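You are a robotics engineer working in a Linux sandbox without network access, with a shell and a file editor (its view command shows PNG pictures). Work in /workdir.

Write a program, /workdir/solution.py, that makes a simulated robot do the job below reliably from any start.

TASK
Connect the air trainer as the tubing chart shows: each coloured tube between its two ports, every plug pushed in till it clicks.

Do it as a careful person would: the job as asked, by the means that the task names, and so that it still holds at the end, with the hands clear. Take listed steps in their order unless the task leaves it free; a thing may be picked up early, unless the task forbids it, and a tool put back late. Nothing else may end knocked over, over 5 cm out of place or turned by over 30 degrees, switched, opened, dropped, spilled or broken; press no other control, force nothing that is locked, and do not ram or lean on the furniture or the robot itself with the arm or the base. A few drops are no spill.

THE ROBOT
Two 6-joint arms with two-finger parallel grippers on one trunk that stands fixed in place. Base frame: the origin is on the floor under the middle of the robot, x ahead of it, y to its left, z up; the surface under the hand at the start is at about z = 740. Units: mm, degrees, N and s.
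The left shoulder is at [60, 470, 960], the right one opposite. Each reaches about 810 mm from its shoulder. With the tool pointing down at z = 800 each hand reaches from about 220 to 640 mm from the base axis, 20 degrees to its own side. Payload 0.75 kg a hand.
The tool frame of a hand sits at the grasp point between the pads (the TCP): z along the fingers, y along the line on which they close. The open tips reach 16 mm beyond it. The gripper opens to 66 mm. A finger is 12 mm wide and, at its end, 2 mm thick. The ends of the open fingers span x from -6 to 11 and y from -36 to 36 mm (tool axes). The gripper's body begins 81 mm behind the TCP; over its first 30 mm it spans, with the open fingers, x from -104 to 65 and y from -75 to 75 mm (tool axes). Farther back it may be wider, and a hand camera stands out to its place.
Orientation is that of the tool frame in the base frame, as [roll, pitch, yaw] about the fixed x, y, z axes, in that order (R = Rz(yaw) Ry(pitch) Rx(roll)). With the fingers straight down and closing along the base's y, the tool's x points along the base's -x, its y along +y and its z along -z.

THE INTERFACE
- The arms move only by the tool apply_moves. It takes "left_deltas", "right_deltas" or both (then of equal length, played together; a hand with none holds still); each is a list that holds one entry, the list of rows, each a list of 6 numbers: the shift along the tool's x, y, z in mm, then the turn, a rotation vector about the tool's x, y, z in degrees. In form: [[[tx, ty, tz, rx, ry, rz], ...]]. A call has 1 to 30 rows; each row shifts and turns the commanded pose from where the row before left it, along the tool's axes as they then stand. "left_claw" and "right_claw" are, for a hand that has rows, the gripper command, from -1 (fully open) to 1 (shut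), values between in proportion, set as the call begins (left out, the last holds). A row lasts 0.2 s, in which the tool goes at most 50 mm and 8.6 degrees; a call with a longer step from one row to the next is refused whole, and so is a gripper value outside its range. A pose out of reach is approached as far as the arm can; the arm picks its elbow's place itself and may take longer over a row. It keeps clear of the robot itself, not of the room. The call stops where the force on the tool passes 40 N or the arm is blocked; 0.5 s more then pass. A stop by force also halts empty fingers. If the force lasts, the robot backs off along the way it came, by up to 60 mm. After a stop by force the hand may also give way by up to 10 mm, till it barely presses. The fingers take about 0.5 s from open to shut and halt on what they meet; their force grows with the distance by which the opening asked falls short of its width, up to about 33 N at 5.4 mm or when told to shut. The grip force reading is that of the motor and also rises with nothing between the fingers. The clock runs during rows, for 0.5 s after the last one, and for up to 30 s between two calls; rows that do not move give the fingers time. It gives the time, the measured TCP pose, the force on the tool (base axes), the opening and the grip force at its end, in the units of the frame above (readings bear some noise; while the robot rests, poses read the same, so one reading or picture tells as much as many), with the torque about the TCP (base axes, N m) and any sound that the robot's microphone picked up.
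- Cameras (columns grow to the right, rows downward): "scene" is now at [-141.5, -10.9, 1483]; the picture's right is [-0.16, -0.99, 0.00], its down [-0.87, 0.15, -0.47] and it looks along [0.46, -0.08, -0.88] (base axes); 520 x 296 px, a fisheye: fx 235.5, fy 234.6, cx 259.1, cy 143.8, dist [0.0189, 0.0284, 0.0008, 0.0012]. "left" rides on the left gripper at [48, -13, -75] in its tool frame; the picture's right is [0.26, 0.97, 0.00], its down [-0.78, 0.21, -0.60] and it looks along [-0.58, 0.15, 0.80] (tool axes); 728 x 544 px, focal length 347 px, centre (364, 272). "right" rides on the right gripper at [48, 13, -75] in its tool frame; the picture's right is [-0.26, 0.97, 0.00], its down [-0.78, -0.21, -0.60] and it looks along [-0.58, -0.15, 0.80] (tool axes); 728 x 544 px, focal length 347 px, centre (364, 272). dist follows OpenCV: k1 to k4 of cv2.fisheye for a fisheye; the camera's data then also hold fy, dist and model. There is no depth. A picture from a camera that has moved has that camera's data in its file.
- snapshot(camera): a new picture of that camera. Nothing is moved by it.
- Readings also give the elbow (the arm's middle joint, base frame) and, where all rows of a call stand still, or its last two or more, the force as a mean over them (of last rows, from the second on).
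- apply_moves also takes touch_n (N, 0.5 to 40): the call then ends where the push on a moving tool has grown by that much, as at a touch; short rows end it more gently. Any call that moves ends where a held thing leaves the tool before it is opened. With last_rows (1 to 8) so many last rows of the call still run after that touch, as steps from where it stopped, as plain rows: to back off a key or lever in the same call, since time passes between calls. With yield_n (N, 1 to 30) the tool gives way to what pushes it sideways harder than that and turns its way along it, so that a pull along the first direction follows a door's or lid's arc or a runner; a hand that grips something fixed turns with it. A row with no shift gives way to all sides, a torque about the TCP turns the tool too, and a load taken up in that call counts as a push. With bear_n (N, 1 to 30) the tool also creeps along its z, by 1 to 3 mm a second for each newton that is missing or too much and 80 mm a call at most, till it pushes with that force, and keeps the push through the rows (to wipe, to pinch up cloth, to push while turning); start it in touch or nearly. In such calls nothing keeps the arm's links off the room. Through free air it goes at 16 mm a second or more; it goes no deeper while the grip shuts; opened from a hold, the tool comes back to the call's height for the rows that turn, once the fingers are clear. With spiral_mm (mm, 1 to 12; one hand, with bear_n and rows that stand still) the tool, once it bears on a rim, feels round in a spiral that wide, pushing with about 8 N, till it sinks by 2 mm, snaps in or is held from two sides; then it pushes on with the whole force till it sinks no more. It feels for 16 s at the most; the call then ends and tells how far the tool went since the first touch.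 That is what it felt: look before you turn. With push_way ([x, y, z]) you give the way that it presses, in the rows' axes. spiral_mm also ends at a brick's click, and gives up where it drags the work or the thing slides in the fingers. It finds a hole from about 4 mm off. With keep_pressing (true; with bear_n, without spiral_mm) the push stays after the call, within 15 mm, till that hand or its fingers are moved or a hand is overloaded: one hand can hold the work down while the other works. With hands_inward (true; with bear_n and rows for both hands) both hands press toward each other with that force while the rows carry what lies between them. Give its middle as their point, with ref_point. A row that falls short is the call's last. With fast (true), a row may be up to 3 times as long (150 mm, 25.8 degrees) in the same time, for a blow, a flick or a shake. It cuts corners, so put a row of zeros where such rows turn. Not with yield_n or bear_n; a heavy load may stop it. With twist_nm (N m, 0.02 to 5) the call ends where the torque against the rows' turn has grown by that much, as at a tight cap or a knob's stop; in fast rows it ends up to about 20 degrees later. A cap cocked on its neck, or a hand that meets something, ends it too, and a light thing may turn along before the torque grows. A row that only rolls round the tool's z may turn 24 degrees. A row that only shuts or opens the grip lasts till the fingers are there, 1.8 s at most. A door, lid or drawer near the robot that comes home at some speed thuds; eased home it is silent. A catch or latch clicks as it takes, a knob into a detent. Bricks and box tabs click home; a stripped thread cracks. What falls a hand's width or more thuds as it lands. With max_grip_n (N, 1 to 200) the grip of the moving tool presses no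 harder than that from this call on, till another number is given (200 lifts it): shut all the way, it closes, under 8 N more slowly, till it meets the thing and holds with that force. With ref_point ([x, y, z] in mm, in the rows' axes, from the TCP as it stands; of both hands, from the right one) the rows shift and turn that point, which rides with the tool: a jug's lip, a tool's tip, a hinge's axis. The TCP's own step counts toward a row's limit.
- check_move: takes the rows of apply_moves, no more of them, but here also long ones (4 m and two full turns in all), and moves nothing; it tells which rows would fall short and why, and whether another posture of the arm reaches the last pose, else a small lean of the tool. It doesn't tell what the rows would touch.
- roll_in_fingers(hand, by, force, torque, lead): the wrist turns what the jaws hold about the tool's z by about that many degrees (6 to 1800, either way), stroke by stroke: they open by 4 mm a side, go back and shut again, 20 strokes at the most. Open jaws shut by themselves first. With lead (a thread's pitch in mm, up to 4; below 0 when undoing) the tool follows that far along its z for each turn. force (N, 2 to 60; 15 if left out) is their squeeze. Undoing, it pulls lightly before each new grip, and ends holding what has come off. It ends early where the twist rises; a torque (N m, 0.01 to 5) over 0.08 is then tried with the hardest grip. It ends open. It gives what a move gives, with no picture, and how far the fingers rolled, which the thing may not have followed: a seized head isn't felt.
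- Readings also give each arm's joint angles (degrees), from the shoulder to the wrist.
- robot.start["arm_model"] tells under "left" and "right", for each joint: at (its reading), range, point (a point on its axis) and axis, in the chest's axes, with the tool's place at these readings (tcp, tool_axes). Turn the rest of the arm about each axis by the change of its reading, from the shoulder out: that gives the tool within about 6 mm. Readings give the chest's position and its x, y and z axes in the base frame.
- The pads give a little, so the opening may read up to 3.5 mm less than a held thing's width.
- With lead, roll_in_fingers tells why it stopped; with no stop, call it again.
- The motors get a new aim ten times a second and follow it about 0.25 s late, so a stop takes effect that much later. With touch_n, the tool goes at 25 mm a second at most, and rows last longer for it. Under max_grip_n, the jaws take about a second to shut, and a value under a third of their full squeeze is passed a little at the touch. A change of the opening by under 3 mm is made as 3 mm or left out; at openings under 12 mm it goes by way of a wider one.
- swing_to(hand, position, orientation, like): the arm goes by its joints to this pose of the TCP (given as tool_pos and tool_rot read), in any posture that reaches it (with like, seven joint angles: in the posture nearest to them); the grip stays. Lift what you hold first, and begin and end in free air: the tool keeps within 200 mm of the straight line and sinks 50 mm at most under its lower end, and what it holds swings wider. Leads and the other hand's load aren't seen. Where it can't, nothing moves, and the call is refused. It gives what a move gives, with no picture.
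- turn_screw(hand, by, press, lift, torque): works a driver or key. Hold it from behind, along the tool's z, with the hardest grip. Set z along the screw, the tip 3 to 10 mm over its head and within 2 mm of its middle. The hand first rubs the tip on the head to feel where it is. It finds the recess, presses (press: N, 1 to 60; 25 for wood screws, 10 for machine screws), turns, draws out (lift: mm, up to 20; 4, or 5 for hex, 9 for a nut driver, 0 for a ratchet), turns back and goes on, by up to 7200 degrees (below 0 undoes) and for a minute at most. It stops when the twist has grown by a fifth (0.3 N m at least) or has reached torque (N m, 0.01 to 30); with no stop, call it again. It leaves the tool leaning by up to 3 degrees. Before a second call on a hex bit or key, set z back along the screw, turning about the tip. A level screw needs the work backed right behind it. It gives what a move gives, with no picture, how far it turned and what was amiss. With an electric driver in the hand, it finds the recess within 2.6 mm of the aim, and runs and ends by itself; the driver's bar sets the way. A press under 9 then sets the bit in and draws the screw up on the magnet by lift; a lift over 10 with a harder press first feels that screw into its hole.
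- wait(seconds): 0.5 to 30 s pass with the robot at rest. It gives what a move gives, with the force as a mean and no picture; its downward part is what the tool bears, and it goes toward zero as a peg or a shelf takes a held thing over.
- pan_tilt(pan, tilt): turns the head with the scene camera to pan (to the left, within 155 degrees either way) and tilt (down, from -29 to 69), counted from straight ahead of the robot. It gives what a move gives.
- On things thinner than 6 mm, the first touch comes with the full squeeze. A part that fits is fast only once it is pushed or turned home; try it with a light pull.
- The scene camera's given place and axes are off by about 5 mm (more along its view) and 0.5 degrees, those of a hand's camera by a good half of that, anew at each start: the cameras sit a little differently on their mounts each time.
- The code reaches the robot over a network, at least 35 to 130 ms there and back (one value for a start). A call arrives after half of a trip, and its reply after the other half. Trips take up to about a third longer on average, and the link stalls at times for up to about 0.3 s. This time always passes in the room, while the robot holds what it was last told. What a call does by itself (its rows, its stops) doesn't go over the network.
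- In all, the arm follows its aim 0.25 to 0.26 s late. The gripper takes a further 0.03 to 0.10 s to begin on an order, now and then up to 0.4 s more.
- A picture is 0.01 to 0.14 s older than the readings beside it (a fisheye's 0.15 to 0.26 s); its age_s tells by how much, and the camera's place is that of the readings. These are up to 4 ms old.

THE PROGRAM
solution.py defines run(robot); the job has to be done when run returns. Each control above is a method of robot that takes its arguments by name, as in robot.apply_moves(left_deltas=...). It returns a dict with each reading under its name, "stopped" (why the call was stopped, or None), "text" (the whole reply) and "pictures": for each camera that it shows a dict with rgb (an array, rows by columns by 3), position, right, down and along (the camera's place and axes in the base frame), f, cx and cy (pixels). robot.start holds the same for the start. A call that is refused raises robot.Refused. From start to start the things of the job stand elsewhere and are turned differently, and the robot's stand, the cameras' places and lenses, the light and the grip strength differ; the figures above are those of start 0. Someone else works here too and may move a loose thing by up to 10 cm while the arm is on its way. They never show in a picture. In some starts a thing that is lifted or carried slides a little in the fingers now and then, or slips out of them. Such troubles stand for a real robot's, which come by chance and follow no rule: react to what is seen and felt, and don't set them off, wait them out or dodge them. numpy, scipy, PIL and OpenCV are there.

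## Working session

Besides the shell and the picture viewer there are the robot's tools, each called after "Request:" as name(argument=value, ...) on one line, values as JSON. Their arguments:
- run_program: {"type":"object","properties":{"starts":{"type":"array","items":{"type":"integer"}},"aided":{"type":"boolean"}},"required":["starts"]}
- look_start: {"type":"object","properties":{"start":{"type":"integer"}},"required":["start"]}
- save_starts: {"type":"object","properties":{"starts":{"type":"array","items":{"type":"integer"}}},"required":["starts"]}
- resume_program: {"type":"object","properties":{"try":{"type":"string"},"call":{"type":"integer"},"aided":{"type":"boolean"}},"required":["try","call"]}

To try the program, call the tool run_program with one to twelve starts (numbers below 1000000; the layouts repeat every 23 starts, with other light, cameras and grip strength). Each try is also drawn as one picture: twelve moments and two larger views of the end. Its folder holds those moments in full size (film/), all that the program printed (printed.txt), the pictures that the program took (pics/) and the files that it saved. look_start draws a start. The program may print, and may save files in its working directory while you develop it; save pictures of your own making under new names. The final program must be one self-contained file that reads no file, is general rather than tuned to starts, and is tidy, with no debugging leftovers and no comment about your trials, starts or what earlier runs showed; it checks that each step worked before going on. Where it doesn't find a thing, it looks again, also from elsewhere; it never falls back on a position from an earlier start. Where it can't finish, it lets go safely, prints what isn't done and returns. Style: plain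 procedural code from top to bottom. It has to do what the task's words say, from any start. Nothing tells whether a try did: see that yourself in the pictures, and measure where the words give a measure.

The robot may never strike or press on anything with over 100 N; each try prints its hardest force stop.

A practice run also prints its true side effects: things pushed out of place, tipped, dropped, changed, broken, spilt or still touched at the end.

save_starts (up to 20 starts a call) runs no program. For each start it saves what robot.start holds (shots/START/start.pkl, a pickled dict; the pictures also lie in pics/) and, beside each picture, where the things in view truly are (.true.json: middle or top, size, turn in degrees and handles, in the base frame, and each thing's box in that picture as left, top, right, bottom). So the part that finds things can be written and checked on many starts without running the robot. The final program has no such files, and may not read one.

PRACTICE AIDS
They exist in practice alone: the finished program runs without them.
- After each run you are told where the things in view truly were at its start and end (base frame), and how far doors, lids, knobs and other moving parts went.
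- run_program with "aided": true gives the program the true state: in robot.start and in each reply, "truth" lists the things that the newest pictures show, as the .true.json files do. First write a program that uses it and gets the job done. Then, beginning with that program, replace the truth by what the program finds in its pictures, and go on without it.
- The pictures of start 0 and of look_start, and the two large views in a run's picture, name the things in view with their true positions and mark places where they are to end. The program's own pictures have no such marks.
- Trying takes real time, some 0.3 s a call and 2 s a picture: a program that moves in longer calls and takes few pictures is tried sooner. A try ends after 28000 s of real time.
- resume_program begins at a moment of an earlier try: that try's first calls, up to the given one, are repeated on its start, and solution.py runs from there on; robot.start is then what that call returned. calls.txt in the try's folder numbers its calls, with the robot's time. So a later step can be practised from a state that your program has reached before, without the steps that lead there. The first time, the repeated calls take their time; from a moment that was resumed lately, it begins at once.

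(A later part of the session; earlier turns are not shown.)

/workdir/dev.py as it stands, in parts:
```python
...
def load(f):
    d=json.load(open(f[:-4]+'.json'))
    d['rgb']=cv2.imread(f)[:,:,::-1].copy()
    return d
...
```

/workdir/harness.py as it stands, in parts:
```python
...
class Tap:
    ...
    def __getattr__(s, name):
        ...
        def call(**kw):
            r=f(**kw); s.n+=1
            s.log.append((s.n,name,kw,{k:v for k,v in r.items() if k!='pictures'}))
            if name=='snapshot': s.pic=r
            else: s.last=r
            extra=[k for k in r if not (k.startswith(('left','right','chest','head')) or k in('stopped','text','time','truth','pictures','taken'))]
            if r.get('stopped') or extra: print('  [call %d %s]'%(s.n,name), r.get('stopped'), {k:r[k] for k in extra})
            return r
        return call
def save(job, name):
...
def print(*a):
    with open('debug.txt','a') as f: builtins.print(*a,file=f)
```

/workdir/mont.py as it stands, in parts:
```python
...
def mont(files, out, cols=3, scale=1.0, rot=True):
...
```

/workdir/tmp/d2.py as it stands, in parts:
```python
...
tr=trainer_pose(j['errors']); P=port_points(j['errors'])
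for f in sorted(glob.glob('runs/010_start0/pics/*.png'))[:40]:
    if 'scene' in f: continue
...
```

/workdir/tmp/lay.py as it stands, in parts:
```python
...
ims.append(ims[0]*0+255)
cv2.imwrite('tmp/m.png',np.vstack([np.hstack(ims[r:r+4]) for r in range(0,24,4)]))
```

View /workdir/runs/022_start3/film.png

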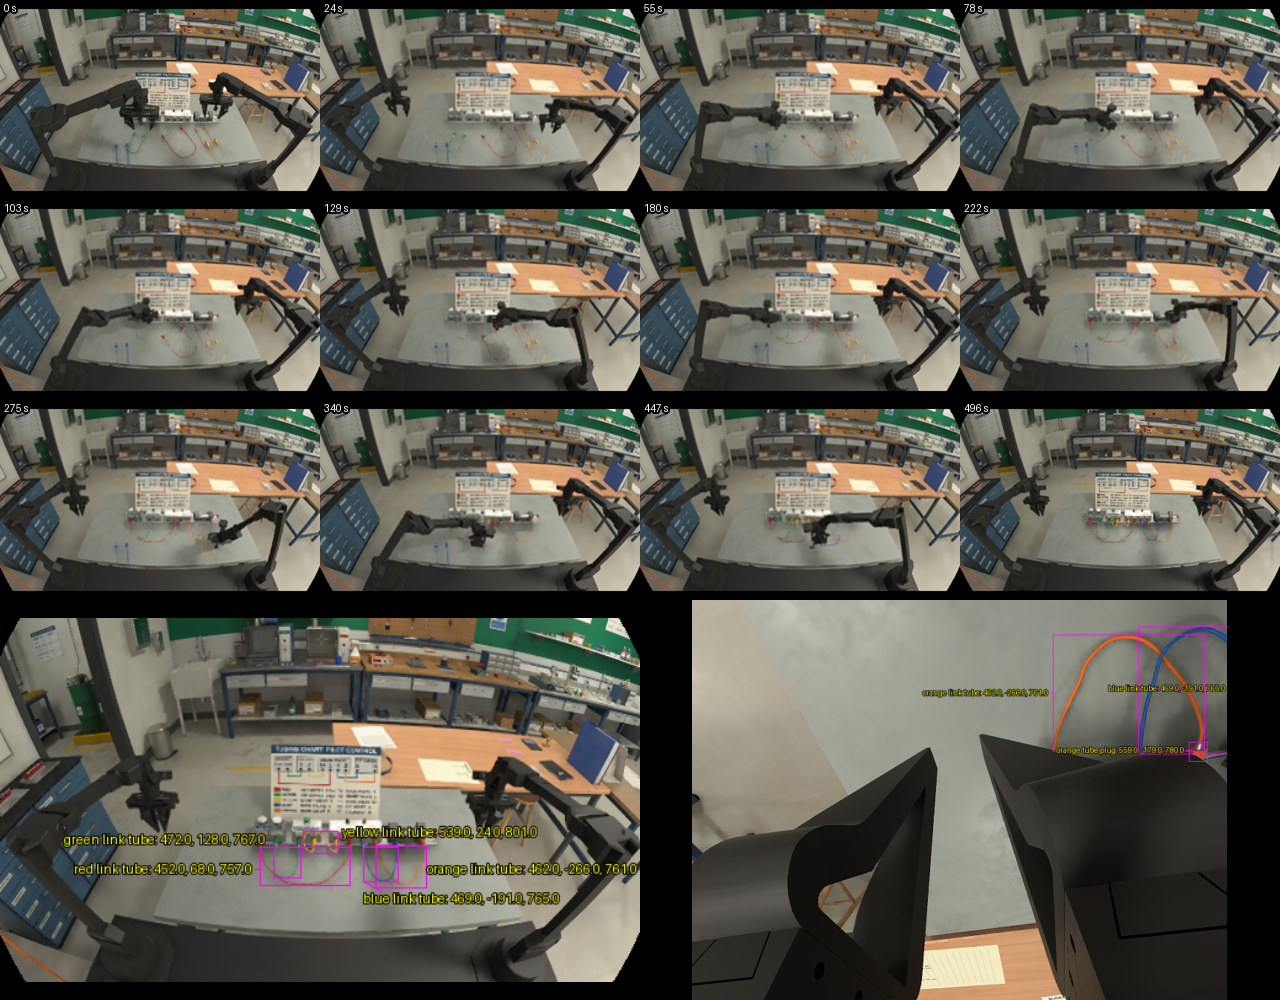

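```bash
cd /workdir && cat > tmp/brief.sh <<'EOF'
#!/bin/bash
grep -v "checkpoint\|   near\|   push\|   line\|   carry\|   seek\|'snap'\|   back\|^   check\|   grip" $1/debug.txt | sed 's/array//g; s/np.float64//g; s/  */ /g; s/\.,/,/g; s/\.\]/]/g' | cut -c1-170
EOF
chmod +x tmp/brief.sh; tmp/brief.sh runs/022_start1 | grep -v "^ shut 1\|^ pick" ; grep "^   check" runs/022_start3/debug.txt
```

```text
trainer [515.3 214.8 779.9] 0.2010552359835156
green call 41 [(([442, 269, 746]), -2), (([444, 338, 746]), -4)] (([442, 269, 746]), 2, 'left', 13)
green call 71 [(([462, 344, 748]), 16)] (([462, 344, 748]), 1, 'left', 13)
red call 102 [(([443, 37, 749]), 11), (([416, 184, 749]), 11)] (([443, 37, 749]), 5, 'left', 21)
red call 132 [(([416, 184, 750]), 10)] (([416, 184, 750]), 0, 'left', 21)
orange call 174 [(([392, -6, 748]), -16), (([403, 125, 749]), -2)] (([392, -6, 748]), 9, 'right', 21)
orange call 211 [(([385, 123, 748]), 82)] (([385, 123, 748]), 7, 'left', 21)
 relay to (([335. , -70. , 747.3]), (-35.0))
orange call 232 [(([323, -59, 750]), 28)] (([323, -59, 750]), 7, 'right', 21)
yellow call 262 [(([ 383, -238, 748]), 14), (([ 366, -173, 749]), 12)] (([ 366, -173, 749]), 3, 'right', 18)
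 relay to (([300. , -35. , 747.3]), (0.0))
yellow call 283 [(([301, -35, 751]), 9), (([ 309, -166, 746]), -25)] (([301, -35, 751]), 3, 'left', 21)
yellow call 322 [(([311, 29, 748]), -106)] (([311, 29, 748]), 4, 'left', 21)
blue call 357 [(([414, 417, 746]), 45), (([443, 404, 746]), 66)] (([414, 417, 746]), 6, 'left', 21)
blue call 396 [(([367, 290, 747]), 109)] (([367, 290, 747]), 8, 'left', 5)
 relay to (([300. , 35. , 747.3]), (0.0))
 [call 414 apply_moves] stopped in row 6 (left hand): the held thing left the tool; the commanded pose is now the measured one {'stopped in row 6 (left hand)': 'the held 
 [call 415 apply_moves] stopped in row 6 (left hand): the held thing left the tool; the commanded pose is now the measured one {'stopped in row 6 (left hand)': 'the held 
Broke off a step: the left hand was stopped on its way
 [call 416 apply_moves] None {'heard': 'thud'}
blue call 424 [(([372, 70, 743]), -33)] (([372, 70, 743]), 8, 'left', 18)
 relay to (([300. , 35. , 747.3]), (0.0))
 [call 439 apply_moves] stopped in row 6 (left hand): the held thing left the tool; the commanded pose is now the measured one {'stopped in row 6 (left hand)': 'the held 
 [call 440 apply_moves] stopped in row 3 (left hand): the held thing left the tool; the commanded pose is now the measured one {'stopped in row 3 (left hand)': 'the held 
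Broke off a step: the left hand was stopped on its way
blue call 450 [(([355, 96, 744]), -37)] (([355, 96, 744]), 8, 'left', 5)
 relay to (([300. , 35. , 747.3]), (0.0))
 [call 469 apply_moves] stopped in row 4 (left hand): the held thing left the tool; the commanded pose is now the measured one {'stopped in row 4 (left hand)': 'the held 
Broke off a step: the left hand was stopped on its way
blue call 474 [(([357, 87, 751]), -34)] (([357, 87, 751]), 8, 'left', 18)
 relay to (([300. , 35. , 747.3]), (0.0))
 [call 493 apply_moves] stopped in row 4 (left hand): the force on the tool passed its limit at 40 N (the readings are from after the stop); the commanded pose is now the
Broke off a step: the left hand was stopped on its way
 [call 494 apply_moves] None {'stops so far': '1, the hardest at 40 N'}
 [call 495 apply_moves] None {'stops so far': '1, the hardest at 40 N'}
 [call 497 apply_moves] None {'stops so far': '1, the hardest at 40 N'}
 [call 498 apply_moves] None {'stops so far': '1, the hardest at 40 N'}
 [call 500 apply_moves] None {'stops so far': '1, the hardest at 40 N'}
blue call 501 [(([385, 259, 750]), 1)] (([385, 259, 750]), 8, 'left', 5)
 [call 502 apply_moves] None {'stops so far': '1, the hardest at 40 N'}
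 [call 504 apply_moves] None {'stops so far': '1, the hardest at 40 N'}
 [call 505 apply_moves] None {'stops so far': '1, the hardest at 40 N'}
 [call 506 apply_moves] None {'stops so far': '1, the hardest at 40 N'}
 [call 507 apply_moves] None {'stops so far': '1, the hardest at 40 N'}
 [call 508 apply_moves] None {'stops so far': '1, the hardest at 40 N'}
 [call 509 apply_moves] None {'stops so far': '1, the hardest at 40 N'}
 [call 510 apply_moves] None {'stops so far': '1, the hardest at 40 N'}
 relay to (([300. , 35. , 747.3]), (0.0))
 [call 512 apply_moves] None {'stops so far': '1, the hardest at 40 N'}
 [call 513 apply_moves] None {'stops so far': '1, the hardest at 40 N'}
 [call 514 apply_moves] None {'stops so far': '1, the hardest at 40 N'}
 [call 515 apply_moves] None {'stops so far': '1, the hardest at 40 N'}
 [call 516 apply_moves] None {'stops so far': '1, the hardest at 40 N'}
 [call 517 apply_moves] None {'stops so far': '1, the hardest at 40 N'}
 [call 518 apply_moves] stopped in row 6 (left hand): the held thing left the tool; the commanded pose is now the measured one {'stops so far': '1, the hardest at 40 N', 
 [call 519 apply_moves] None {'stops so far': '1, the hardest at 40 N'}
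 [call 521 apply_moves] stopped in row 3 (left hand): the force on the tool passed its limit at 40 N (the readings are from after the stop); the commanded pose is now the
Broke off a step: the left hand was stopped on its way
 [call 522 apply_moves] stopped in row 4 (left hand): the held thing left the tool; the commanded pose is now the measured one {'stops so far': '2, the hardest at 40 N', 
 [call 523 apply_moves] None {'stops so far': '2, the hardest at 40 N'}
 [call 525 apply_moves] None {'stops so far': '2, the hardest at 40 N'}
 [call 526 apply_moves] None {'stops so far': '2, the hardest at 40 N'}
 [call 528 apply_moves] None {'stops so far': '2, the hardest at 40 N'}
 [call 529 apply_moves] None {'stops so far': '2, the hardest at 40 N'}
 [call 531 apply_moves] None {'stops so far': '2, the hardest at 40 N'}
 [call 532 apply_moves] None {'stops so far': '2, the hardest at 40 N'}
 [call 534 apply_moves] None {'stops so far': '2, the hardest at 40 N'}
blue call 535 [(([322, 135, 749]), -77)] (([322, 135, 749]), 8, 'left', 5)
 [call 536 apply_moves] None {'stops so far': '2, the hardest at 40 N'}
 [call 538 apply_moves] None {'stops so far': '2, the hardest at 40 N'}
 [call 539 apply_moves] None {'stops so far': '2, the hardest at 40 N'}
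 [call 540 apply_moves] None {'stops so far': '2, the hardest at 40 N'}
 [call 541 apply_moves] None {'stops so far': '2, the hardest at 40 N'}
 [call 542 apply_moves] None {'stops so far': '2, the hardest at 40 N'}
 [call 543 apply_moves] None {'stops so far': '2, the hardest at 40 N'}
 relay to (([300. , 35. , 747.3]), (0.0))
 [call 545 apply_moves] None {'stops so far': '2, the hardest at 40 N'}
 [call 546 apply_moves] None {'stops so far': '2, the hardest at 40 N'}
 [call 547 apply_moves] None {'stops so far': '2, the hardest at 40 N'}
 [call 548 apply_moves] None {'stops so far': '2, the hardest at 40 N'}
 [call 549 apply_moves] None {'stops so far': '2, the hardest at 40 N'}
 [call 550 apply_moves] None {'stops so far': '2, the hardest at 40 N'}
 [call 551 apply_moves] None {'stops so far': '2, the hardest at 40 N'}
 [call 552 apply_moves] None {'heard': 'pop', 'stops so far': '2, the hardest at 40 N'}
 [call 554 apply_moves] stopped in row 4 (left hand): the held thing left the tool; the commanded pose is now the measured one {'stops so far': '2, the hardest at 40 N', 
Broke off a step: the left hand was stopped on its way
 [call 555 apply_moves] stopped in row 7 (left hand): the force on the tool passed its limit at 45 N (the readings are from after the stop); the commanded pose is now the
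 [call 556 apply_moves] None {'stops so far': '3, the hardest at 45 N'}
 [call 558 apply_moves] None {'stops so far': '3, the hardest at 45 N'}
 [call 560 apply_moves] None {'heard': 'thud', 'stops so far': '3, the hardest at 45 N'}
 [call 561 apply_moves] None {'stops so far': '3, the hardest at 45 N'}
 [call 563 apply_moves] None {'stops so far': '3, the hardest at 45 N'}
 [call 564 apply_moves] None {'stops so far': '3, the hardest at 45 N'}
 NOT SEATED 1 12.01507763392239
 [call 566 apply_moves] None {'stops so far': '3, the hardest at 45 N'}
 [call 567 apply_moves] None {'stops so far': '3, the hardest at 45 N'}
 [call 568 apply_moves] None {'stops so far': '3, the hardest at 45 N'}
 [call 569 apply_moves] None {'stops so far': '3, the hardest at 45 N'}
 [call 570 apply_moves] None {'stops so far': '3, the hardest at 45 N'}
 [call 571 apply_moves] None {'stops so far': '3, the hardest at 45 N'}
 [call 573 apply_moves] None {'stops so far': '3, the hardest at 45 N'}
 [call 574 apply_moves] None {'stops so far': '3, the hardest at 45 N'}
 [call 575 apply_moves] None {'stops so far': '3, the hardest at 45 N'}
 [call 576 apply_moves] None {'stops so far': '3, the hardest at 45 N'}
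 [call 577 apply_moves] None {'stops so far': '3, the hardest at 45 N'}
 [call 578 apply_moves] None {'stops so far': '3, the hardest at 45 N'}
 [call 579 apply_moves] None {'stops so far': '3, the hardest at 45 N'}
 [call 580 apply_moves] None {'stops so far': '3, the hardest at 45 N'}
 [call 581 apply_moves] None {'stops so far': '3, the hardest at 45 N'}
 NOT SEATED 2 None
 [call 582 apply_moves] None {'stops so far': '3, the hardest at 45 N'}
 [call 584 apply_moves] None {'stops so far': '3, the hardest at 45 N'}
 [call 586 apply_moves] None {'stops so far': '3, the hardest at 45 N'}
 [call 588 apply_moves] None {'stops so far': '3, the hardest at 45 N'}
 [call 590 apply_moves] None {'stops so far': '3, the hardest at 45 N'}
green call 591 [(([519, 343, 749]), 2), (([507, 319, 753]), 0)] None
 [call 592 apply_moves] None {'stops so far': '3, the hardest at 45 N'}
 [call 594 apply_moves] None {'stops so far': '3, the hardest at 45 N'}
 [call 596 apply_moves] None {'stops so far': '3, the hardest at 45 N'}
 [call 598 apply_moves] None {'stops so far': '3, the hardest at 45 N'}
 [call 600 apply_moves] None {'stops so far': '3, the hardest at 45 N'}
blue call 601 [(([446, 247, 747]), -52)] (([446, 247, 747]), 8, 'left', 18)
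 [call 602 apply_moves] None {'stops so far': '3, the hardest at 45 N'}
 [call 604 apply_moves] None {'stops so far': '3, the hardest at 45 N'}
 [call 605 apply_moves] None {'stops so far': '3, the hardest at 45 N'}
 [call 606 apply_moves] None {'stops so far': '3, the hardest at 45 N'}
 [call 607 apply_moves] None {'stops so far': '3, the hardest at 45 N'}
 [call 608 apply_moves] None {'stops so far': '3, the hardest at 45 N'}
 [call 609 apply_moves] None {'stops so far': '3, the hardest at 45 N'}
 [call 610 apply_moves] None {'stops so far': '3, the hardest at 45 N'}
 relay to (([300. , 35. , 747.3]), (0.0))
 [call 612 apply_moves] None {'stops so far': '3, the hardest at 45 N'}
 [call 613 apply_moves] None {'stops so far': '3, the hardest at 45 N'}
 [call 614 apply_moves] None {'stops so far': '3, the hardest at 45 N'}
 [call 615 apply_moves] stopped in row 6 (left hand): the arm was blocked; the commanded pose is now the measured one {'stops so far': '4, the hardest at 45 N', 'stopped 
 FAILED relay
 [call 616 apply_moves] None {'stops so far': '4, the hardest at 45 N'}
 [call 617 apply_moves] None {'stops so far': '4, the hardest at 45 N'}
 [call 618 apply_moves] None {'stops so far': '4, the hardest at 45 N'}
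 [call 619 apply_moves] None {'stops so far': '4, the hardest at 45 N'}
 [call 620 apply_moves] None {'stops so far': '4, the hardest at 45 N'}
 [call 621 apply_moves] None {'stops so far': '4, the hardest at 45 N'}
 [call 622 apply_moves] None {'stops so far': '4, the hardest at 45 N'}
 [call 624 apply_moves] None {'stops so far': '4, the hardest at 45 N'}
 [call 626 apply_moves] None {'stops so far': '4, the hardest at 45 N'}
 [call 628 apply_moves] None {'stops so far': '4, the hardest at 45 N'}
 [call 630 apply_moves] None {'stops so far': '4, the hardest at 45 N'}
 [call 632 apply_moves] None {'stops so far': '4, the hardest at 45 N'}
 [call 633 apply_moves] None {'stops so far': '4, the hardest at 45 N'}
 [call 635 apply_moves] None {'stops so far': '4, the hardest at 45 N'}
 [call 636 apply_moves] None {'stops so far': '4, the hardest at 45 N'}
 [call 638 apply_moves] None {'stops so far': '4, the hardest at 45 N'}
 [call 639 apply_moves] None {'stops so far': '4, the hardest at 45 N'}
 [call 641 apply_moves] None {'stops so far': '4, the hardest at 45 N'}
 [call 642 apply_moves] None {'stops so far': '4, the hardest at 45 N'}
 [call 644 apply_moves] None {'stops so far': '4, the hardest at 45 N'}
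 [call 645 apply_moves] None {'stops so far': '4, the hardest at 45 N'}
 [call 647 apply_moves] None {'stops so far': '4, the hardest at 45 N'}
 [call 648 apply_moves] None {'stops so far': '4, the hardest at 45 N'}
 [call 650 apply_moves] None {'stops so far': '4, the hardest at 45 N'}
 [call 652 apply_moves] None {'stops so far': '4, the hardest at 45 N'}
 [call 653 apply_moves] None {'stops so far': '4, the hardest at 45 N'}
 [call 655 apply_moves] None {'stops so far': '4, the hardest at 45 N'}
 [call 656 apply_moves] None {'stops so far': '4, the hardest at 45 N'}
 [call 658 apply_moves] None {'stops so far': '4, the hardest at 45 N'}
 [call 659 apply_moves] None {'stops so far': '4, the hardest at 45 N'}
 [call 661 apply_moves] None {'stops so far': '4, the hardest at 45 N'}
 [call 662 apply_moves] None {'stops so far': '4, the hardest at 45 N'}
 [call 664 apply_moves] None {'stops so far': '4, the hardest at 45 N'}
 [call 665 apply_moves] None {'stops so far': '4, the hardest at 45 N'}
 [call 667 apply_moves] None {'stops so far': '4, the hardest at 45 N'}
 [call 669 apply_moves] None {'stops so far': '4, the hardest at 45 N'}
 [call 671 apply_moves] None {'stops so far': '4, the hardest at 45 N'}
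blue call 672 [(([371, 117, 744]), 67)] (([371, 117, 744]), 8, 'right', 28)
 [call 673 apply_moves] None {'stops so far': '4, the hardest at 45 N'}
 FAILED pick
 [call 675 apply_moves] None {'stops so far': '4, the hardest at 45 N'}
 [call 676 apply_moves] None {'stops so far': '4, the hardest at 45 N'}
 [call 677 apply_moves] None {'stops so far': '4, the hardest at 45 N'}
 [call 679 apply_moves] None {'stops so far': '4, the hardest at 45 N'}
 [call 681 apply_moves] None {'stops so far': '4, the hardest at 45 N'}
 [call 683 apply_moves] None {'stops so far': '4, the hardest at 45 N'}
 [call 685 apply_moves] None {'stops so far': '4, the hardest at 45 N'}
 [call 687 apply_moves] None {'stops so far': '4, the hardest at 45 N'}
 [call 689 apply_moves] None {'stops so far': '4, the hardest at 45 N'}
 [call 690 apply_moves] None {'stops so far': '4, the hardest at 45 N'}
 [call 692 apply_moves] None {'stops so far': '4, the hardest at 45 N'}
 [call 693 apply_moves] None {'stops so far': '4, the hardest at 45 N'}
 [call 695 apply_moves] None {'stops so far': '4, the hardest at 45 N'}
 [call 696 apply_moves] None {'stops so far': '4, the hardest at 45 N'}
 [call 698 apply_moves] None {'stops so far': '4, the hardest at 45 N'}
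 [call 699 apply_moves] None {'stops so far': '4, the hardest at 45 N'}
 [call 701 apply_moves] None {'stops so far': '4, the hardest at 45 N'}
 [call 702 apply_moves] None {'stops so far': '4, the hardest at 45 N'}
 [call 704 apply_moves] None {'stops so far': '4, the hardest at 45 N'}
 [call 705 apply_moves] None {'stops so far': '4, the hardest at 45 N'}
 [call 707 apply_moves] None {'stops so far': '4, the hardest at 45 N'}
 [call 709 apply_moves] None {'stops so far': '4, the hardest at 45 N'}
 [call 710 apply_moves] None {'stops so far': '4, the hardest at 45 N'}
 [call 712 apply_moves] None {'stops so far': '4, the hardest at 45 N'}
 [call 713 apply_moves] None {'stops so far': '4, the hardest at 45 N'}
 [call 715 apply_moves] None {'stops so far': '4, the hardest at 45 N'}
 [call 716 apply_moves] None {'stops so far': '4, the hardest at 45 N'}
 [call 718 apply_moves] None {'stops so far': '4, the hardest at 45 N'}
 [call 720 apply_moves] None {'stops so far': '4, the hardest at 45 N'}
 [call 722 apply_moves] None {'stops so far': '4, the hardest at 45 N'}
 [call 724 apply_moves] None {'stops so far': '4, the hardest at 45 N'}
blue call 725 [(([371, 117, 745]), 67)] (([371, 117, 745]), 8, 'right', 28)
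 [call 726 apply_moves] None {'stops so far': '4, the hardest at 45 N'}
 FAILED pick
 [call 728 apply_moves] None {'stops so far': '4, the hardest at 45 N'}
 [call 729 apply_moves] None {'stops so far': '4, the hardest at 45 N'}
 [call 730 apply_moves] None {'stops so far': '4, the hardest at 45 N'}
 [call 732 apply_moves] None {'stops so far': '4, the hardest at 45 N'}
 [call 734 apply_moves] None {'stops so far': '4, the hardest at 45 N'}
 [call 736 apply_moves] None {'stops so far': '4, the hardest at 45 N'}
 [call 738 apply_moves] None {'stops so far': '4, the hardest at 45 N'}
 [call 740 apply_moves] None {'stops so far': '4, the hardest at 45 N'}
 [call 742 apply_moves] None {'stops so far': '4, the hardest at 45 N'}
 [call 743 apply_moves] None {'stops so far': '4, the hardest at 45 N'}
 [call 745 apply_moves] None {'stops so far': '4, the hardest at 45 N'}
 [call 746 apply_moves] None {'stops so far': '4, the hardest at 45 N'}
 [call 748 apply_moves] None {'stops so far': '4, the hardest at 45 N'}
 [call 749 apply_moves] None {'stops so far': '4, the hardest at 45 N'}
 [call 751 apply_moves] None {'stops so far': '4, the hardest at 45 N'}
 [call 752 apply_moves] None {'stops so far': '4, the hardest at 45 N'}
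 [call 754 apply_moves] None {'stops so far': '4, the hardest at 45 N'}
 [call 755 apply_moves] None {'stops so far': '4, the hardest at 45 N'}
 [call 757 apply_moves] None {'stops so far': '4, the hardest at 45 N'}
 [call 758 apply_moves] None {'stops so far': '4, the hardest at 45 N'}
 [call 760 apply_moves] None {'stops so far': '4, the hardest at 45 N'}
 [call 762 apply_moves] None {'stops so far': '4, the hardest at 45 N'}
 [call 763 apply_moves] None {'stops so far': '4, the hardest at 45 N'}
 [call 765 apply_moves] None {'stops so far': '4, the hardest at 45 N'}
 [call 766 apply_moves] None {'stops so far': '4, the hardest at 45 N'}
 [call 768 apply_moves] None {'stops so far': '4, the hardest at 45 N'}
 [call 769 apply_moves] None {'stops so far': '4, the hardest at 45 N'}
 [call 771 apply_moves] None {'stops so far': '4, the hardest at 45 N'}
 [call 773 apply_moves] None {'stops so far': '4, the hardest at 45 N'}
 [call 775 apply_moves] None {'stops so far': '4, the hardest at 45 N'}
 [call 777 apply_moves] None {'stops so far': '4, the hardest at 45 N'}
blue call 778 [(([371, 117, 744]), 67)] (([371, 117, 744]), 8, 'right', 28)
 [call 779 apply_moves] None {'stops so far': '4, the hardest at 45 N'}
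 FAILED pick
 [call 781 apply_moves] None {'stops so far': '4, the hardest at 45 N'}
 [call 782 apply_moves] None {'stops so far': '4, the hardest at 45 N'}
 [call 783 apply_moves] None {'stops so far': '4, the hardest at 45 N'}
 [call 785 apply_moves] None {'stops so far': '4, the hardest at 45 N'}
 [call 787 apply_moves] None {'stops so far': '4, the hardest at 45 N'}
 [call 789 apply_moves] None {'stops so far': '4, the hardest at 45 N'}
 [call 791 apply_moves] None {'stops so far': '4, the hardest at 45 N'}
 [call 793 apply_moves] None {'stops so far': '4, the hardest at 45 N'}
 [call 795 apply_moves] None {'stops so far': '4, the hardest at 45 N'}
 [call 796 apply_moves] None {'stops so far': '4, the hardest at 45 N'}
 [call 798 apply_moves] None {'stops so far': '4, the hardest at 45 N'}
 [call 799 apply_moves] None {'stops so far': '4, the hardest at 45 N'}
 [call 801 apply_moves] None {'stops so far': '4, the hardest at 45 N'}
 [call 802 apply_moves] None {'stops so far': '4, the hardest at 45 N'}
 [call 804 apply_moves] None {'stops so far': '4, the hardest at 45 N'}
 [call 805 apply_moves] None {'stops so far': '4, the hardest at 45 N'}
 [call 807 apply_moves] None {'stops so far': '4, the hardest at 45 N'}
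 [call 808 apply_moves] None {'stops so far': '4, the hardest at 45 N'}
 [call 810 apply_moves] None {'stops so far': '4, the hardest at 45 N'}
 [call 811 apply_moves] None {'stops so far': '4, the hardest at 45 N'}
 [call 813 apply_moves] None {'stops so far': '4, the hardest at 45 N'}
 [call 815 apply_moves] None {'stops so far': '4, the hardest at 45 N'}
 [call 816 apply_moves] None {'stops so far': '4, the hardest at 45 N'}
 [call 818 apply_moves] None {'stops so far': '4, the hardest at 45 N'}
 [call 819 apply_moves] None {'stops so far': '4, the hardest at 45 N'}
 [call 821 apply_moves] None {'stops so far': '4, the hardest at 45 N'}
 [call 822 apply_moves] None {'stops so far': '4, the hardest at 45 N'}
 [call 824 apply_moves] None {'stops so far': '4, the hardest at 45 N'}
 [call 826 apply_moves] None {'stops so far': '4, the hardest at 45 N'}
 [call 828 apply_moves] None {'stops so far': '4, the hardest at 45 N'}
 [call 830 apply_moves] None {'stops so far': '4, the hardest at 45 N'}
blue call 831 [(([371, 117, 744]), 67)] (([371, 117, 744]), 8, 'right', 28)
 [call 832 apply_moves] None {'stops so far': '4, the hardest at 45 N'}
 FAILED pick
 [call 834 apply_moves] None {'stops so far': '4, the hardest at 45 N'}
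 [call 835 apply_moves] None {'stops so far': '4, the hardest at 45 N'}
 [call 836 apply_moves] None {'stops so far': '4, the hardest at 45 N'}
 [call 838 apply_moves] None {'stops so far': '4, the hardest at 45 N'}
 [call 840 apply_moves] None {'stops so far': '4, the hardest at 45 N'}
 [call 842 apply_moves] None {'stops so far': '4, the hardest at 45 N'}
 [call 844 apply_moves] None {'stops so far': '4, the hardest at 45 N'}
 [call 846 apply_moves] None {'stops so far': '4, the hardest at 45 N'}
 [call 848 apply_moves] None {'stops so far': '4, the hardest at 45 N'}
 [call 849 apply_moves] None {'stops so far': '4, the hardest at 45 N'}
 [call 851 apply_moves] None {'stops so far': '4, the hardest at 45 N'}
 [call 852 apply_moves] None {'stops so far': '4, the hardest at 45 N'}
 [call 854 apply_moves] None {'stops so far': '4, the hardest at 45 N'}
 [call 855 apply_moves] None {'stops so far': '4, the hardest at 45 N'}
 [call 857 apply_moves] None {'stops so far': '4, the hardest at 45 N'}
 [call 858 apply_moves] None {'stops so far': '4, the hardest at 45 N'}
 [call 860 apply_moves] None {'stops so far': '4, the hardest at 45 N'}
 [call 861 apply_moves] None {'stops so far': '4, the hardest at 45 N'}
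 [call 863 apply_moves] None {'stops so far': '4, the hardest at 45 N'}
 [call 864 apply_moves] None {'stops so far': '4, the hardest at 45 N'}
 [call 866 apply_moves] None {'stops so far': '4, the hardest at 45 N'}
 [call 868 apply_moves] None {'stops so far': '4, the hardest at 45 N'}
 [call 869 apply_moves] None {'stops so far': '4, the hardest at 45 N'}
 [call 871 apply_moves] None {'stops so far': '4, the hardest at 45 N'}
 [call 872 apply_moves] None {'stops so far': '4, the hardest at 45 N'}
 [call 874 apply_moves] None {'stops so far': '4, the hardest at 45 N'}
 [call 875 apply_moves] None {'stops so far': '4, the hardest at 45 N'}
 [call 877 apply_moves] None {'stops so far': '4, the hardest at 45 N'}
 [call 879 apply_moves] None {'stops so far': '4, the hardest at 45 N'}
 [call 881 apply_moves] None {'stops so far': '4, the hardest at 45 N'}
 [call 883 apply_moves] None {'stops so far': '4, the hardest at 45 N'}
blue call 884 [(([371, 117, 744]), 68)] (([371, 117, 744]), 8, 'right', 28)
 [call 885 apply_moves] None {'stops so far': '4, the hardest at 45 N'}
 [call 887 apply_moves] None {'stops so far': '4, the hardest at 45 N'}
 [call 888 apply_moves] None {'stops so far': '4, the hardest at 45 N'}
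 [call 889 apply_moves] None {'stops so far': '4, the hardest at 45 N'}
 [call 890 apply_moves] None {'stops so far': '4, the hardest at 45 N'}
 [call 891 apply_moves] None {'stops so far': '4, the hardest at 45 N'}
 [call 892 apply_moves] None {'stops so far': '4, the hardest at 45 N'}
 [call 893 apply_moves] None {'stops so far': '4, the hardest at 45 N'}
 [call 895 apply_moves] None {'stops so far': '4, the hardest at 45 N'}
 [call 896 apply_moves] None {'stops so far': '4, the hardest at 45 N'}
 [call 897 apply_moves] None {'stops so far': '4, the hardest at 45 N'}
 FAILED pick
 [call 898 apply_moves] None {'stops so far': '4, the hardest at 45 N'}
 [call 899 apply_moves] None {'stops so far': '4, the hardest at 45 N'}
 [call 900 apply_moves] None {'stops so far': '4, the hardest at 45 N'}
 [call 902 apply_moves] None {'stops so far': '4, the hardest at 45 N'}
 [call 904 apply_moves] None {'stops so far': '4, the hardest at 45 N'}
 [call 905 apply_moves] None {'stops so far': '4, the hardest at 45 N'}
 NOT SEATED 6 12.45286704831621
 [call 907 apply_moves] None {'stops so far': '4, the hardest at 45 N'}
 [call 908 apply_moves] None {'stops so far': '4, the hardest at 45 N'}
 [call 909 apply_moves] None {'stops so far': '4, the hardest at 45 N'}
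 [call 910 apply_moves] None {'stops so far': '4, the hardest at 45 N'}
 [call 911 apply_moves] None {'stops so far': '4, the hardest at 45 N'}
 [call 912 apply_moves] None {'stops so far': '4, the hardest at 45 N'}
 [call 913 apply_moves] None {'stops so far': '4, the hardest at 45 N'}
 [call 915 apply_moves] None {'stops so far': '4, the hardest at 45 N'}
 [call 916 apply_moves] None {'stops so far': '4, the hardest at 45 N'}
 [call 917 apply_moves] None {'stops so far': '4, the hardest at 45 N'}
 [call 918 apply_moves] None {'stops so far': '4, the hardest at 45 N'}
 [call 919 apply_moves] None {'stops so far': '4, the hardest at 45 N'}
 [call 920 apply_moves] None {'stops so far': '4, the hardest at 45 N'}
 [call 921 apply_moves] None {'stops so far': '4, the hardest at 45 N'}
 [call 922 apply_moves] None {'stops so far': '4, the hardest at 45 N'}
 [call 923 apply_moves] None {'stops so far': '4, the hardest at 45 N'}
 [call 925 apply_moves] None {'stops so far': '4, the hardest at 45 N'}
 [call 927 apply_moves] None {'stops so far': '4, the hardest at 45 N'}
 [call 929 apply_moves] None {'stops so far': '4, the hardest at 45 N'}
 [call 931 apply_moves] None {'stops so far': '4, the hardest at 45 N'}
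green call 932 [(([509, 321, 753]), 0), (([518, 343, 749]), 0)] None
 [call 933 apply_moves] None {'stops so far': '4, the hardest at 45 N'}
 [call 935 apply_moves] None {'stops so far': '4, the hardest at 45 N'}
 [call 937 apply_moves] None {'stops so far': '4, the hardest at 45 N'}
 [call 939 apply_moves] None {'stops so far': '4, the hardest at 45 N'}
 [call 941 apply_moves] None {'stops so far': '4, the hardest at 45 N'}
 [call 943 apply_moves] None {'stops so far': '4, the hardest at 45 N'}
blue call 944 [(([530, 19, 749]), -1), (([520, 8, 749]), 2)] None
 [call 945 apply_moves] None {'stops so far': '4, the hardest at 45 N'}
 [call 947 apply_moves] None {'stops so far': '4, the hardest at 45 N'}
 [call 949 apply_moves] None {'stops so far': '4, the hardest at 45 N'}
 [call 950 apply_moves] None {'stops so far': '4, the hardest at 45 N'}
 [call 952 apply_moves] None {'stops so far': '4, the hardest at 45 N'}
Not done: the green tube is not plugged into AIR SUPPLY 3 bar.
Not done: the green tube is not plugged into START VALVE 1.
Not done: the blue tube is not plugged into MAIN VALVE 4.
Not done: the blue tube is not plugged into CYLINDER A.
   check 0 14.5 [14.5  0.  -0.4] match 1.00 vis 0.85 ov 0.90
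   check 1 14.5 [15.2  0.2  0.2] match 1.00 vis 0.87 ov 0.88
   check 2 14.5 [15.2  0.3 -0. ] match 1.00 vis 0.87 ov 0.86
   check 3 14.5 [15.1 -0.6 -0.3] match 0.88 vis 0.88 ov 0.91
   check 4 14.5 [14.7  0.3  0.1] match 0.89 vis 0.87 ov 0.91
   check 5 14.5 [15.1 -0.3 -0. ] match 1.00 vis 0.88 ov 0.90
   check 6 14.5 [15.9 -0.   0.1] match 1.00 vis 0.89 ov 0.87
   check 7 14.5 [15.1 -0.6  0.1] match 0.85 vis 0.87 ov 0.93
   check 8 14.5 [15.8  0.8  0.3] match 1.00 vis 0.89 ov 0.95
   check 9 14.5 [16.  -0.  -0.3] match 0.88 vis 0.87 ov 0.97
```

```bash
cd /workdir && python3 - <<'EOF'
p='harness.py'; s=open(p).read()
a=s.index("            extra=["); b=s.index("            return r\n")
s=s[:a]+'''            if r.get('stopped') or r.get('heard'): print('  [call %d]'%s.n, (r.get('stopped') or '').split(';')[0][-60:], r.get('heard') or '')
'''+s[b:]
open(p,'w').write(s)
EOF
cat > tmp/brief.sh <<'EOF'
#!/bin/bash
grep -v "checkpoint\|   near\|   push\|   line\|   carry\|   seek\|snap\|   back\|^   check\|   grip\|None {'stops so far\|^   pick\|^   shut 1[34]" $1/debug.txt | sed 's/array//g; s/np.float64//g; s/  */ /g; s/\.,/,/g; s/\.\]/]/g; s/[()]//g' | cut -c1-130
EOF
sed -n '/^blue call 357/,/^blue call 450/p' runs/022_start1/debug.txt | grep -v "near\|push\|seek\|line" | cut -c1-140; ls runs/022_start1/pics | grep png | awk -F_ '$1>350 && $1<452' | tr '\n' ' '; tmp/brief.sh runs/022_start2 | head -40;  tmp/brief.sh runs/022_start4
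```

```text
blue call 357 [(array([414., 417., 746.]), 45), (array([443., 404., 746.]), 66)] (array([414., 417., 746.]), 6, 'left', 21)
   pick left [414.1 418.  747.6] 45 change [ 0.4  1.3  1.7  0.   0.  -0.4] match 1.00
   shut 13.9 miss [ 0.1 -0.8  0.6  0.1 -0.2 -0.1]
   grip [-0.   0.1  0.7  0.4  2.7  0.1]
   carry [341.8 344.2 812.2] [ 3.  -1.8 -1.1]
   carry [313.1 236.1 812.1] [-2.   3.1  0.6]
   carry [312.9 128.1 812. ] [-2.2  4.5  0.5]
   carry [431.1  20.2 811.9] [-3.1  4.3  0.5]
  [call 386 apply_moves] None {'heard': 'snap'}
checkpoint c389 at call 389
blue call 396 [(array([367., 290., 747.]), 109)] (array([367., 290., 747.]), 8, 'left', 5)
   pick left [366.4 290.9 747.2] 108 change [-0.6  0.4  0.5  0.   0.  -1. ] match 0.86
   shut 13.9 miss [ 1.8 -0.8  2.6 -0.2 -0.4 -0.1]
   grip [ 0.2  0.5 -2.   0.5  0.8  0. ]
   relay to (array([300. ,  35. , 747.3]), np.float64(0.0))
   carry [353.6 241.2 811.7] [-2.   2.2  0.3]
   carry [334.5 164.2 811.7] [-0.5  5.7  0.3]
   carry [315.   86.8 811.7] [ 5.7 12.  -0.2]
   carry [301.6  35.  811.7] [ 9.5 14.  -0.2]
  [call 414 apply_moves] stopped in row 6 (left hand): the held thing left the tool; the commanded pose is now the measured one {'stopped in
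checkpoint c414 at call 414
  [call 415 apply_moves] stopped in row 6 (left hand): the held thing left the tool; the commanded pose is now the measured one {'stopped in
Broke off a step: the left hand was stopped on its way
  [call 416 apply_moves] None {'heard': 'thud'}
checkpoint c416 at call 416
blue call 424 [(array([372.,  70., 743.]), -33)] (array([372.,  70., 743.]), 8, 'left', 18)
   pick left [372.8  67.2 746.7] -33 change [ 0.4 -2.5  3.6  0.   0.   0.7] match 0.99
   shut 14.0 miss [-0.8 -1.2  0.8  0.2  0.1 -0.1]
   grip [-1.   0.2  0.9  1.   0.9  1.4]
   relay to (array([300. ,  35. , 747.3]), np.float64(0.0))
   carry [342.2  54.6 812.8] [0.3 6.2 1.2]
   carry [299.1  35.  812.8] [ 9.1 15.3  0.1]
  [call 439 apply_moves] stopped in row 6 (left hand): the held thing left the tool; the commanded pose is now the measured one {'stopped in
checkpoint c439 at call 439
  [call 440 apply_moves] stopped in row 3 (left hand): the held thing left the tool; the commanded pose is now the measured one {'stopped in
Broke off a step: the left hand was stopped on its way
checkpoint c442 at call 442
blue call 450 [(array([355.,  96., 744.]), -37)] (array([355.,  96., 744.]), 8, 'left', 5)
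361_right.png 363_right.png 366_left.png 372_left.png 379_left.png 381_left.png 400_left.png 402_left.png 409_left.png 416_left.png 418_left.png 437_left.png 439_left.png 441_left.png 443_left.png 451_left.png trainer [511.9 113.2 779.7] -0.29212938335897803
green call 41 [[442, 108, 745], -2, [444, 176, 743], -2] [442, 108, 745], 2, 'left', 21
green call 73 [[466, 197, 745], 8] [466, 197, 745], 1, 'left', 21
 FAILED plug_in
 NOT SEATED 1 None
green call 125 [[404, 218, 746], 45] [404, 218, 746], 1, 'left', 28
 FAILED pick
green call 140 [[405, 218, 746], 46] [405, 218, 746], 1, 'left', 13
 FAILED pick
green call 154 [[404, 219, 746], 46] [404, 219, 746], 1, 'left', 21
red call 190 [[472, 61, 745], -21, [419, -81, 745], -21] [419, -81, 745], 5, 'right', 21
red call 221 [[472, 57, 747], -21] [472, 57, 747], 0, 'left', 21
orange call 261 [[ 381, -134, 749], 7, [ 390, -202, 748], 8] [ 381, -134, 749], 7, 'right', 21
orange call 292 [[ 401, -214, 749], -39] [ 401, -214, 749], 9, 'right', 21
yellow call 326 [[ 387, -329, 748], -15, [ 405, -262, 749], -17] [ 387, -329, 748], 4, 'right', 28
yellow call 366 [[337, -68, 748], -120] [337, -68, 748], 3, 'left', 8
 relay to [297.9, -35. , 747.5], 0.0
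yellow call 388 [[320, -29, 748], 130] [320, -29, 748], 3, 'right', 18
 relay to [297.9, -35. , 747.4], 0.0
yellow call 407 [[307, -29, 752], 121] [307, -29, 752], 3, 'right', 18
 relay to [297.9, -35. , 747.5], 0.0
yellow call 426 [[312, -24, 751], 118] [312, -24, 751], 3, 'right', 18
 relay to [297.9, -35. , 747.5], 0.0
yellow call 445 [[312, -32, 750], 121] [312, -32, 750], 3, 'right', 18
 relay to [297.9, -35. , 747.5], 0.0
blue call 464 [[371, 300, 747], -6, [378, 368, 747], -6] [371, 300, 747], 8, 'left', 5
 relay to [297.9, 35. , 747.5], 0.0
blue call 484 [[300, 34, 748], -16, [276, 218, 743], 48] [300, 34, 748], 8, 'right', 21
blue call 528 [[291, -20, 749], 106] [291, -20, 749], 6, 'right', 21
 shut 0.0 miss [ 6.8 5.2 10.6 1.6 -1. -0.4]
 FAILED pick
blue call 542 [[294, -30, 751], 110] [294, -30, 751], 6, 'right', 28
 shut 0.0 miss [ 8.4 6.1 13.1 1.6 -1. -0.7]
 FAILED pick
blue call 555 [[302, -32, 750], 107] [302, -32, 750], 6, 'right', 13
yellow call 594 [[328, -24, 747], 113] [328, -24, 747], 3, 'right', 18
 relay to [298.1, -35. , 747.5], 0.0
yellow call 612 [[315, -25, 751], 120] [315, -25, 751], 3, 'right', 18
 relay to [298.1, -35. , 747.5], 0.0
yellow call 631 [[311, -26, 751], 118] [311, -26, 751], 3, 'right', 18
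trainer [516. 164.9 780.3] 0.3960580457615624
green call 45 [[394, 91, 745], 24, [372, 163, 748], 27] [394, 91, 745], 2, 'left', 21
green call 79 [[440, 241, 752], 13] [440, 241, 752], 1, 'left', 21
 FAILED plug_in
 NOT SEATED 1 None
green call 130 [[409, 274, 748], 37] [409, 274, 748], 1, 'left', 13
red call 163 [[481, 158, 746], -85, [408, 110, 745], -79] [408, 110, 745], 5, 'left', 21
red call 195 [[506, 137, 744], -77] None
orange call 198 [[379, -94, 749], 25, [ 408, -156, 748], 25] [379, -94, 749], 7, 'right', 21
orange call 233 [[ 421, -164, 748], -32] [ 421, -164, 748], 9, 'right', 21
yellow call 265 [[ 457, -233, 749], -10, [ 445, -300, 748], -10] [ 445, -300, 748], 4, 'right', 28
yellow call 310 [[343, -22, 746], -133] [343, -22, 746], 3, 'left', 8
 relay to [300.9, 0. , 747.6], 0.0
yellow call 331 [[306, -19, 746], -59] [306, -19, 746], 3, 'left', 21
blue call 365 [[415, 386, 749], -9, [425, 453, 747], -9] [425, 453, 747], 6, 'left', 13
 relay to [300.9, 35. , 747.6], 0.0
blue call 388 [[302, 35, 749], -1, [255, 98, 746], 78] [302, 35, 749], 8, 'right', 21
 FAILED plug_in
 NOT SEATED 8 None
blue call 441 [[305, -69, 746], 110, [ 405, -146, 747], 0] [ 405, -146, 747], 8, 'right', 28
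blue call 475 [[319, -65, 748], 118] [319, -65, 748], 6, 'right', 28
red call 563 [[509, 139, 745], 103] None
red call 619 [[509, 139, 745], -78] None
red call 675 [[508, 139, 745], -78] None
Not done: the red tube is not plugged into AIR SUPPLY 6 bar.
```

```bash
cd /workdir && cat mont.py; cat > tmp/pm.py <<'EOF'
import sys,glob,cv2,re; sys.path.insert(0,'/workdir')
from mont import mont
# pm.py cols scale run:call run:call ...  (nearest picture at or after that call)
ims=[]
for a in sys.argv[3:]:
    run,calls=a.split(':')
    d=glob.glob('runs/%s'%run.replace('s','_start'))[0]
    fs=sorted(glob.glob(d+'/pics/*.png'),key=lambda f:int(f.split('/')[-1].split('_')[0]))
    for c in calls.split(','):
        f=[f for f in fs if int(f.split('/')[-1].split('_')[0])>=int(c)][0]
        im=cv2.imread(f); im=cv2.resize(im,(728,544))
        if 'scene' not in f: im=im[::-1,::-1].copy()
        cv2.putText(im,run+' '+f.split('/')[-1][:-4],(5,30),0,1.0,(0,255,255),2); ims.append(im)
mont(ims,'tmp/m.png',int(sys.argv[1]),float(sys.argv[2]))
EOF
python3 tmp/pm.py 3 0.62 022s1:400,409,416,418,437,441; grep "^41[0-9] " runs/022_start1/calls.txt | head -8;  python3 - <<'EOF'
import pickle
L=pickle.load(open('/workdir/runs/022_start1/log.pkl','rb'))
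for n,name,kw,r in L[408:417]: print(n,name,kw.get('left_claw'),r.get('left_tool_pos'),r.get('left_force'),r.get('left_grip_width'))
EOF
```

```text
import cv2, sys, numpy as np
def mont(files, out, cols=3, scale=1.0, rot=True):
    ims=[]
    for f in files:
        im=cv2.imread(f) if isinstance(f,str) else f
        if rot and im.shape[:2]==(544,728): im=cv2.rotate(im,cv2.ROTATE_180)
        if scale!=1: im=cv2.resize(im,None,fx=scale,fy=scale,interpolation=cv2.INTER_AREA if scale<1 else cv2.INTER_CUBIC)
        im=im.copy()
        if isinstance(f,str): cv2.putText(im,f.split('/')[-1][:-4],(5,20),0,0.6,(0,255,255),2)
        ims.append(im)
    H=max(i.shape[0] for i in ims); W=max(i.shape[1] for i in ims)
    ims=[cv2.copyMakeBorder(i,0,H-i.shape[0],0,W-i.shape[1],0) for i in ims]
    while len(ims)%cols: ims.append(ims[0]*0)
    cv2.imwrite(out,np.vstack([np.hstack(ims[r:r+cols]) for r in range(0,len(ims),cols)]))
if __name__=='__main__':
    mont(sys.argv[4:],sys.argv[1],int(sys.argv[2]),float(sys.argv[3]))
410 489.8 s apply_moves
411 491.1 s apply_moves
412 492.1 s apply_moves
413 493.2 s apply_moves
414 495.5 s apply_moves
415 497.9 s apply_moves
416 500.7 s apply_moves
417 503.4 s apply_moves
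409 apply_moves None [338.5, 104.8, 807.2] [5.7, 12.0, -0.2] 13.9
410 apply_moves None [343.2, 61.4, 808.5] [9.5, 14.0, -0.2] 13.9
411 apply_moves None [344.6, 57.2, 771.5] [14.0, 9.9, 2.8] 14.0
412 apply_moves None [343.7, 58.0, 761.4] [14.1, 14.0, 3.6] 14.0
413 apply_moves 0.24242424242424243 [332.0, 48.8, 760.9] [11.2, 9.0, 4.0] 26.9
414 apply_moves None [339.7, 55.9, 801.9] [2.4, 0.8, -0.2] 23.6
415 apply_moves 0.3939393939393939 [383.8, 87.9, 951.3] [1.3, -1.6, 1.1] 17.3
416 apply_moves None [402.4, 449.0, 1001.0] [4.1, -1.2, 0.6] 19.9
417 apply_moves None [400.8, 449.0, 1000.3] [4.4, -1.3, 0.6] 19.9
```

View /workdir/tmp/m.png

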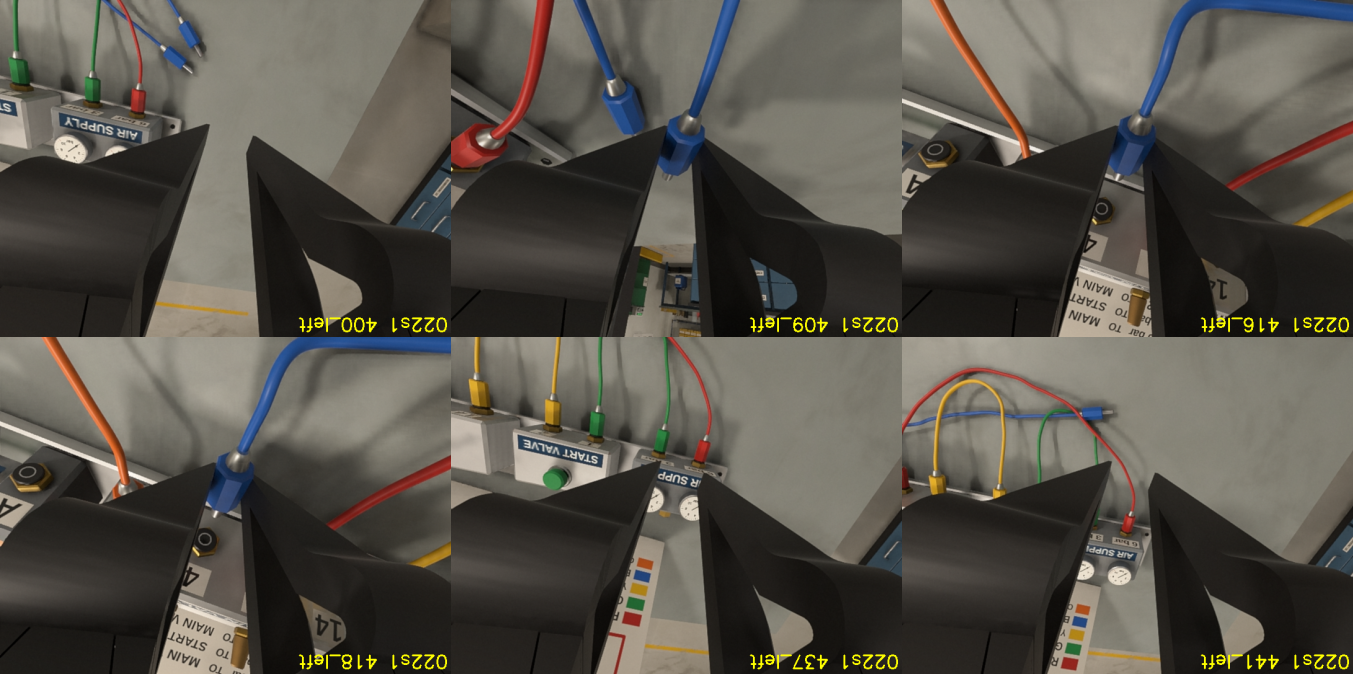

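```bash
cd /workdir && python3 - <<'EOF'
import pickle
L=pickle.load(open('tmp/lay.pkl','rb')); print(type(L)); k=list(L)[0] if isinstance(L,dict) else 0; print(L[k])
EOF
```

```text
<class 'dict'>
{'plugs': {'red': [([478.0, 41.0, 747.0], -26.0), ([412.0, -94.0, 747.0], -26.0)], 'green': [([474.0, 191.0, 747.0], -13.0), ([459.0, 124.0, 747.0], -12.0)], 'yellow': [([351.0, -213.0, 748.0], -7.0), ([344.0, -279.0, 748.0], -6.0)], 'blue': [([409.0, 313.0, 747.0], -23.0), ([382.0, 251.0, 747.0], -23.0)], 'orange': [([405.0, -149.0, 747.0], 28.0), ([436.0, -209.0, 747.0], 28.0)]}, 'port': (519.0, 63.0)}
```

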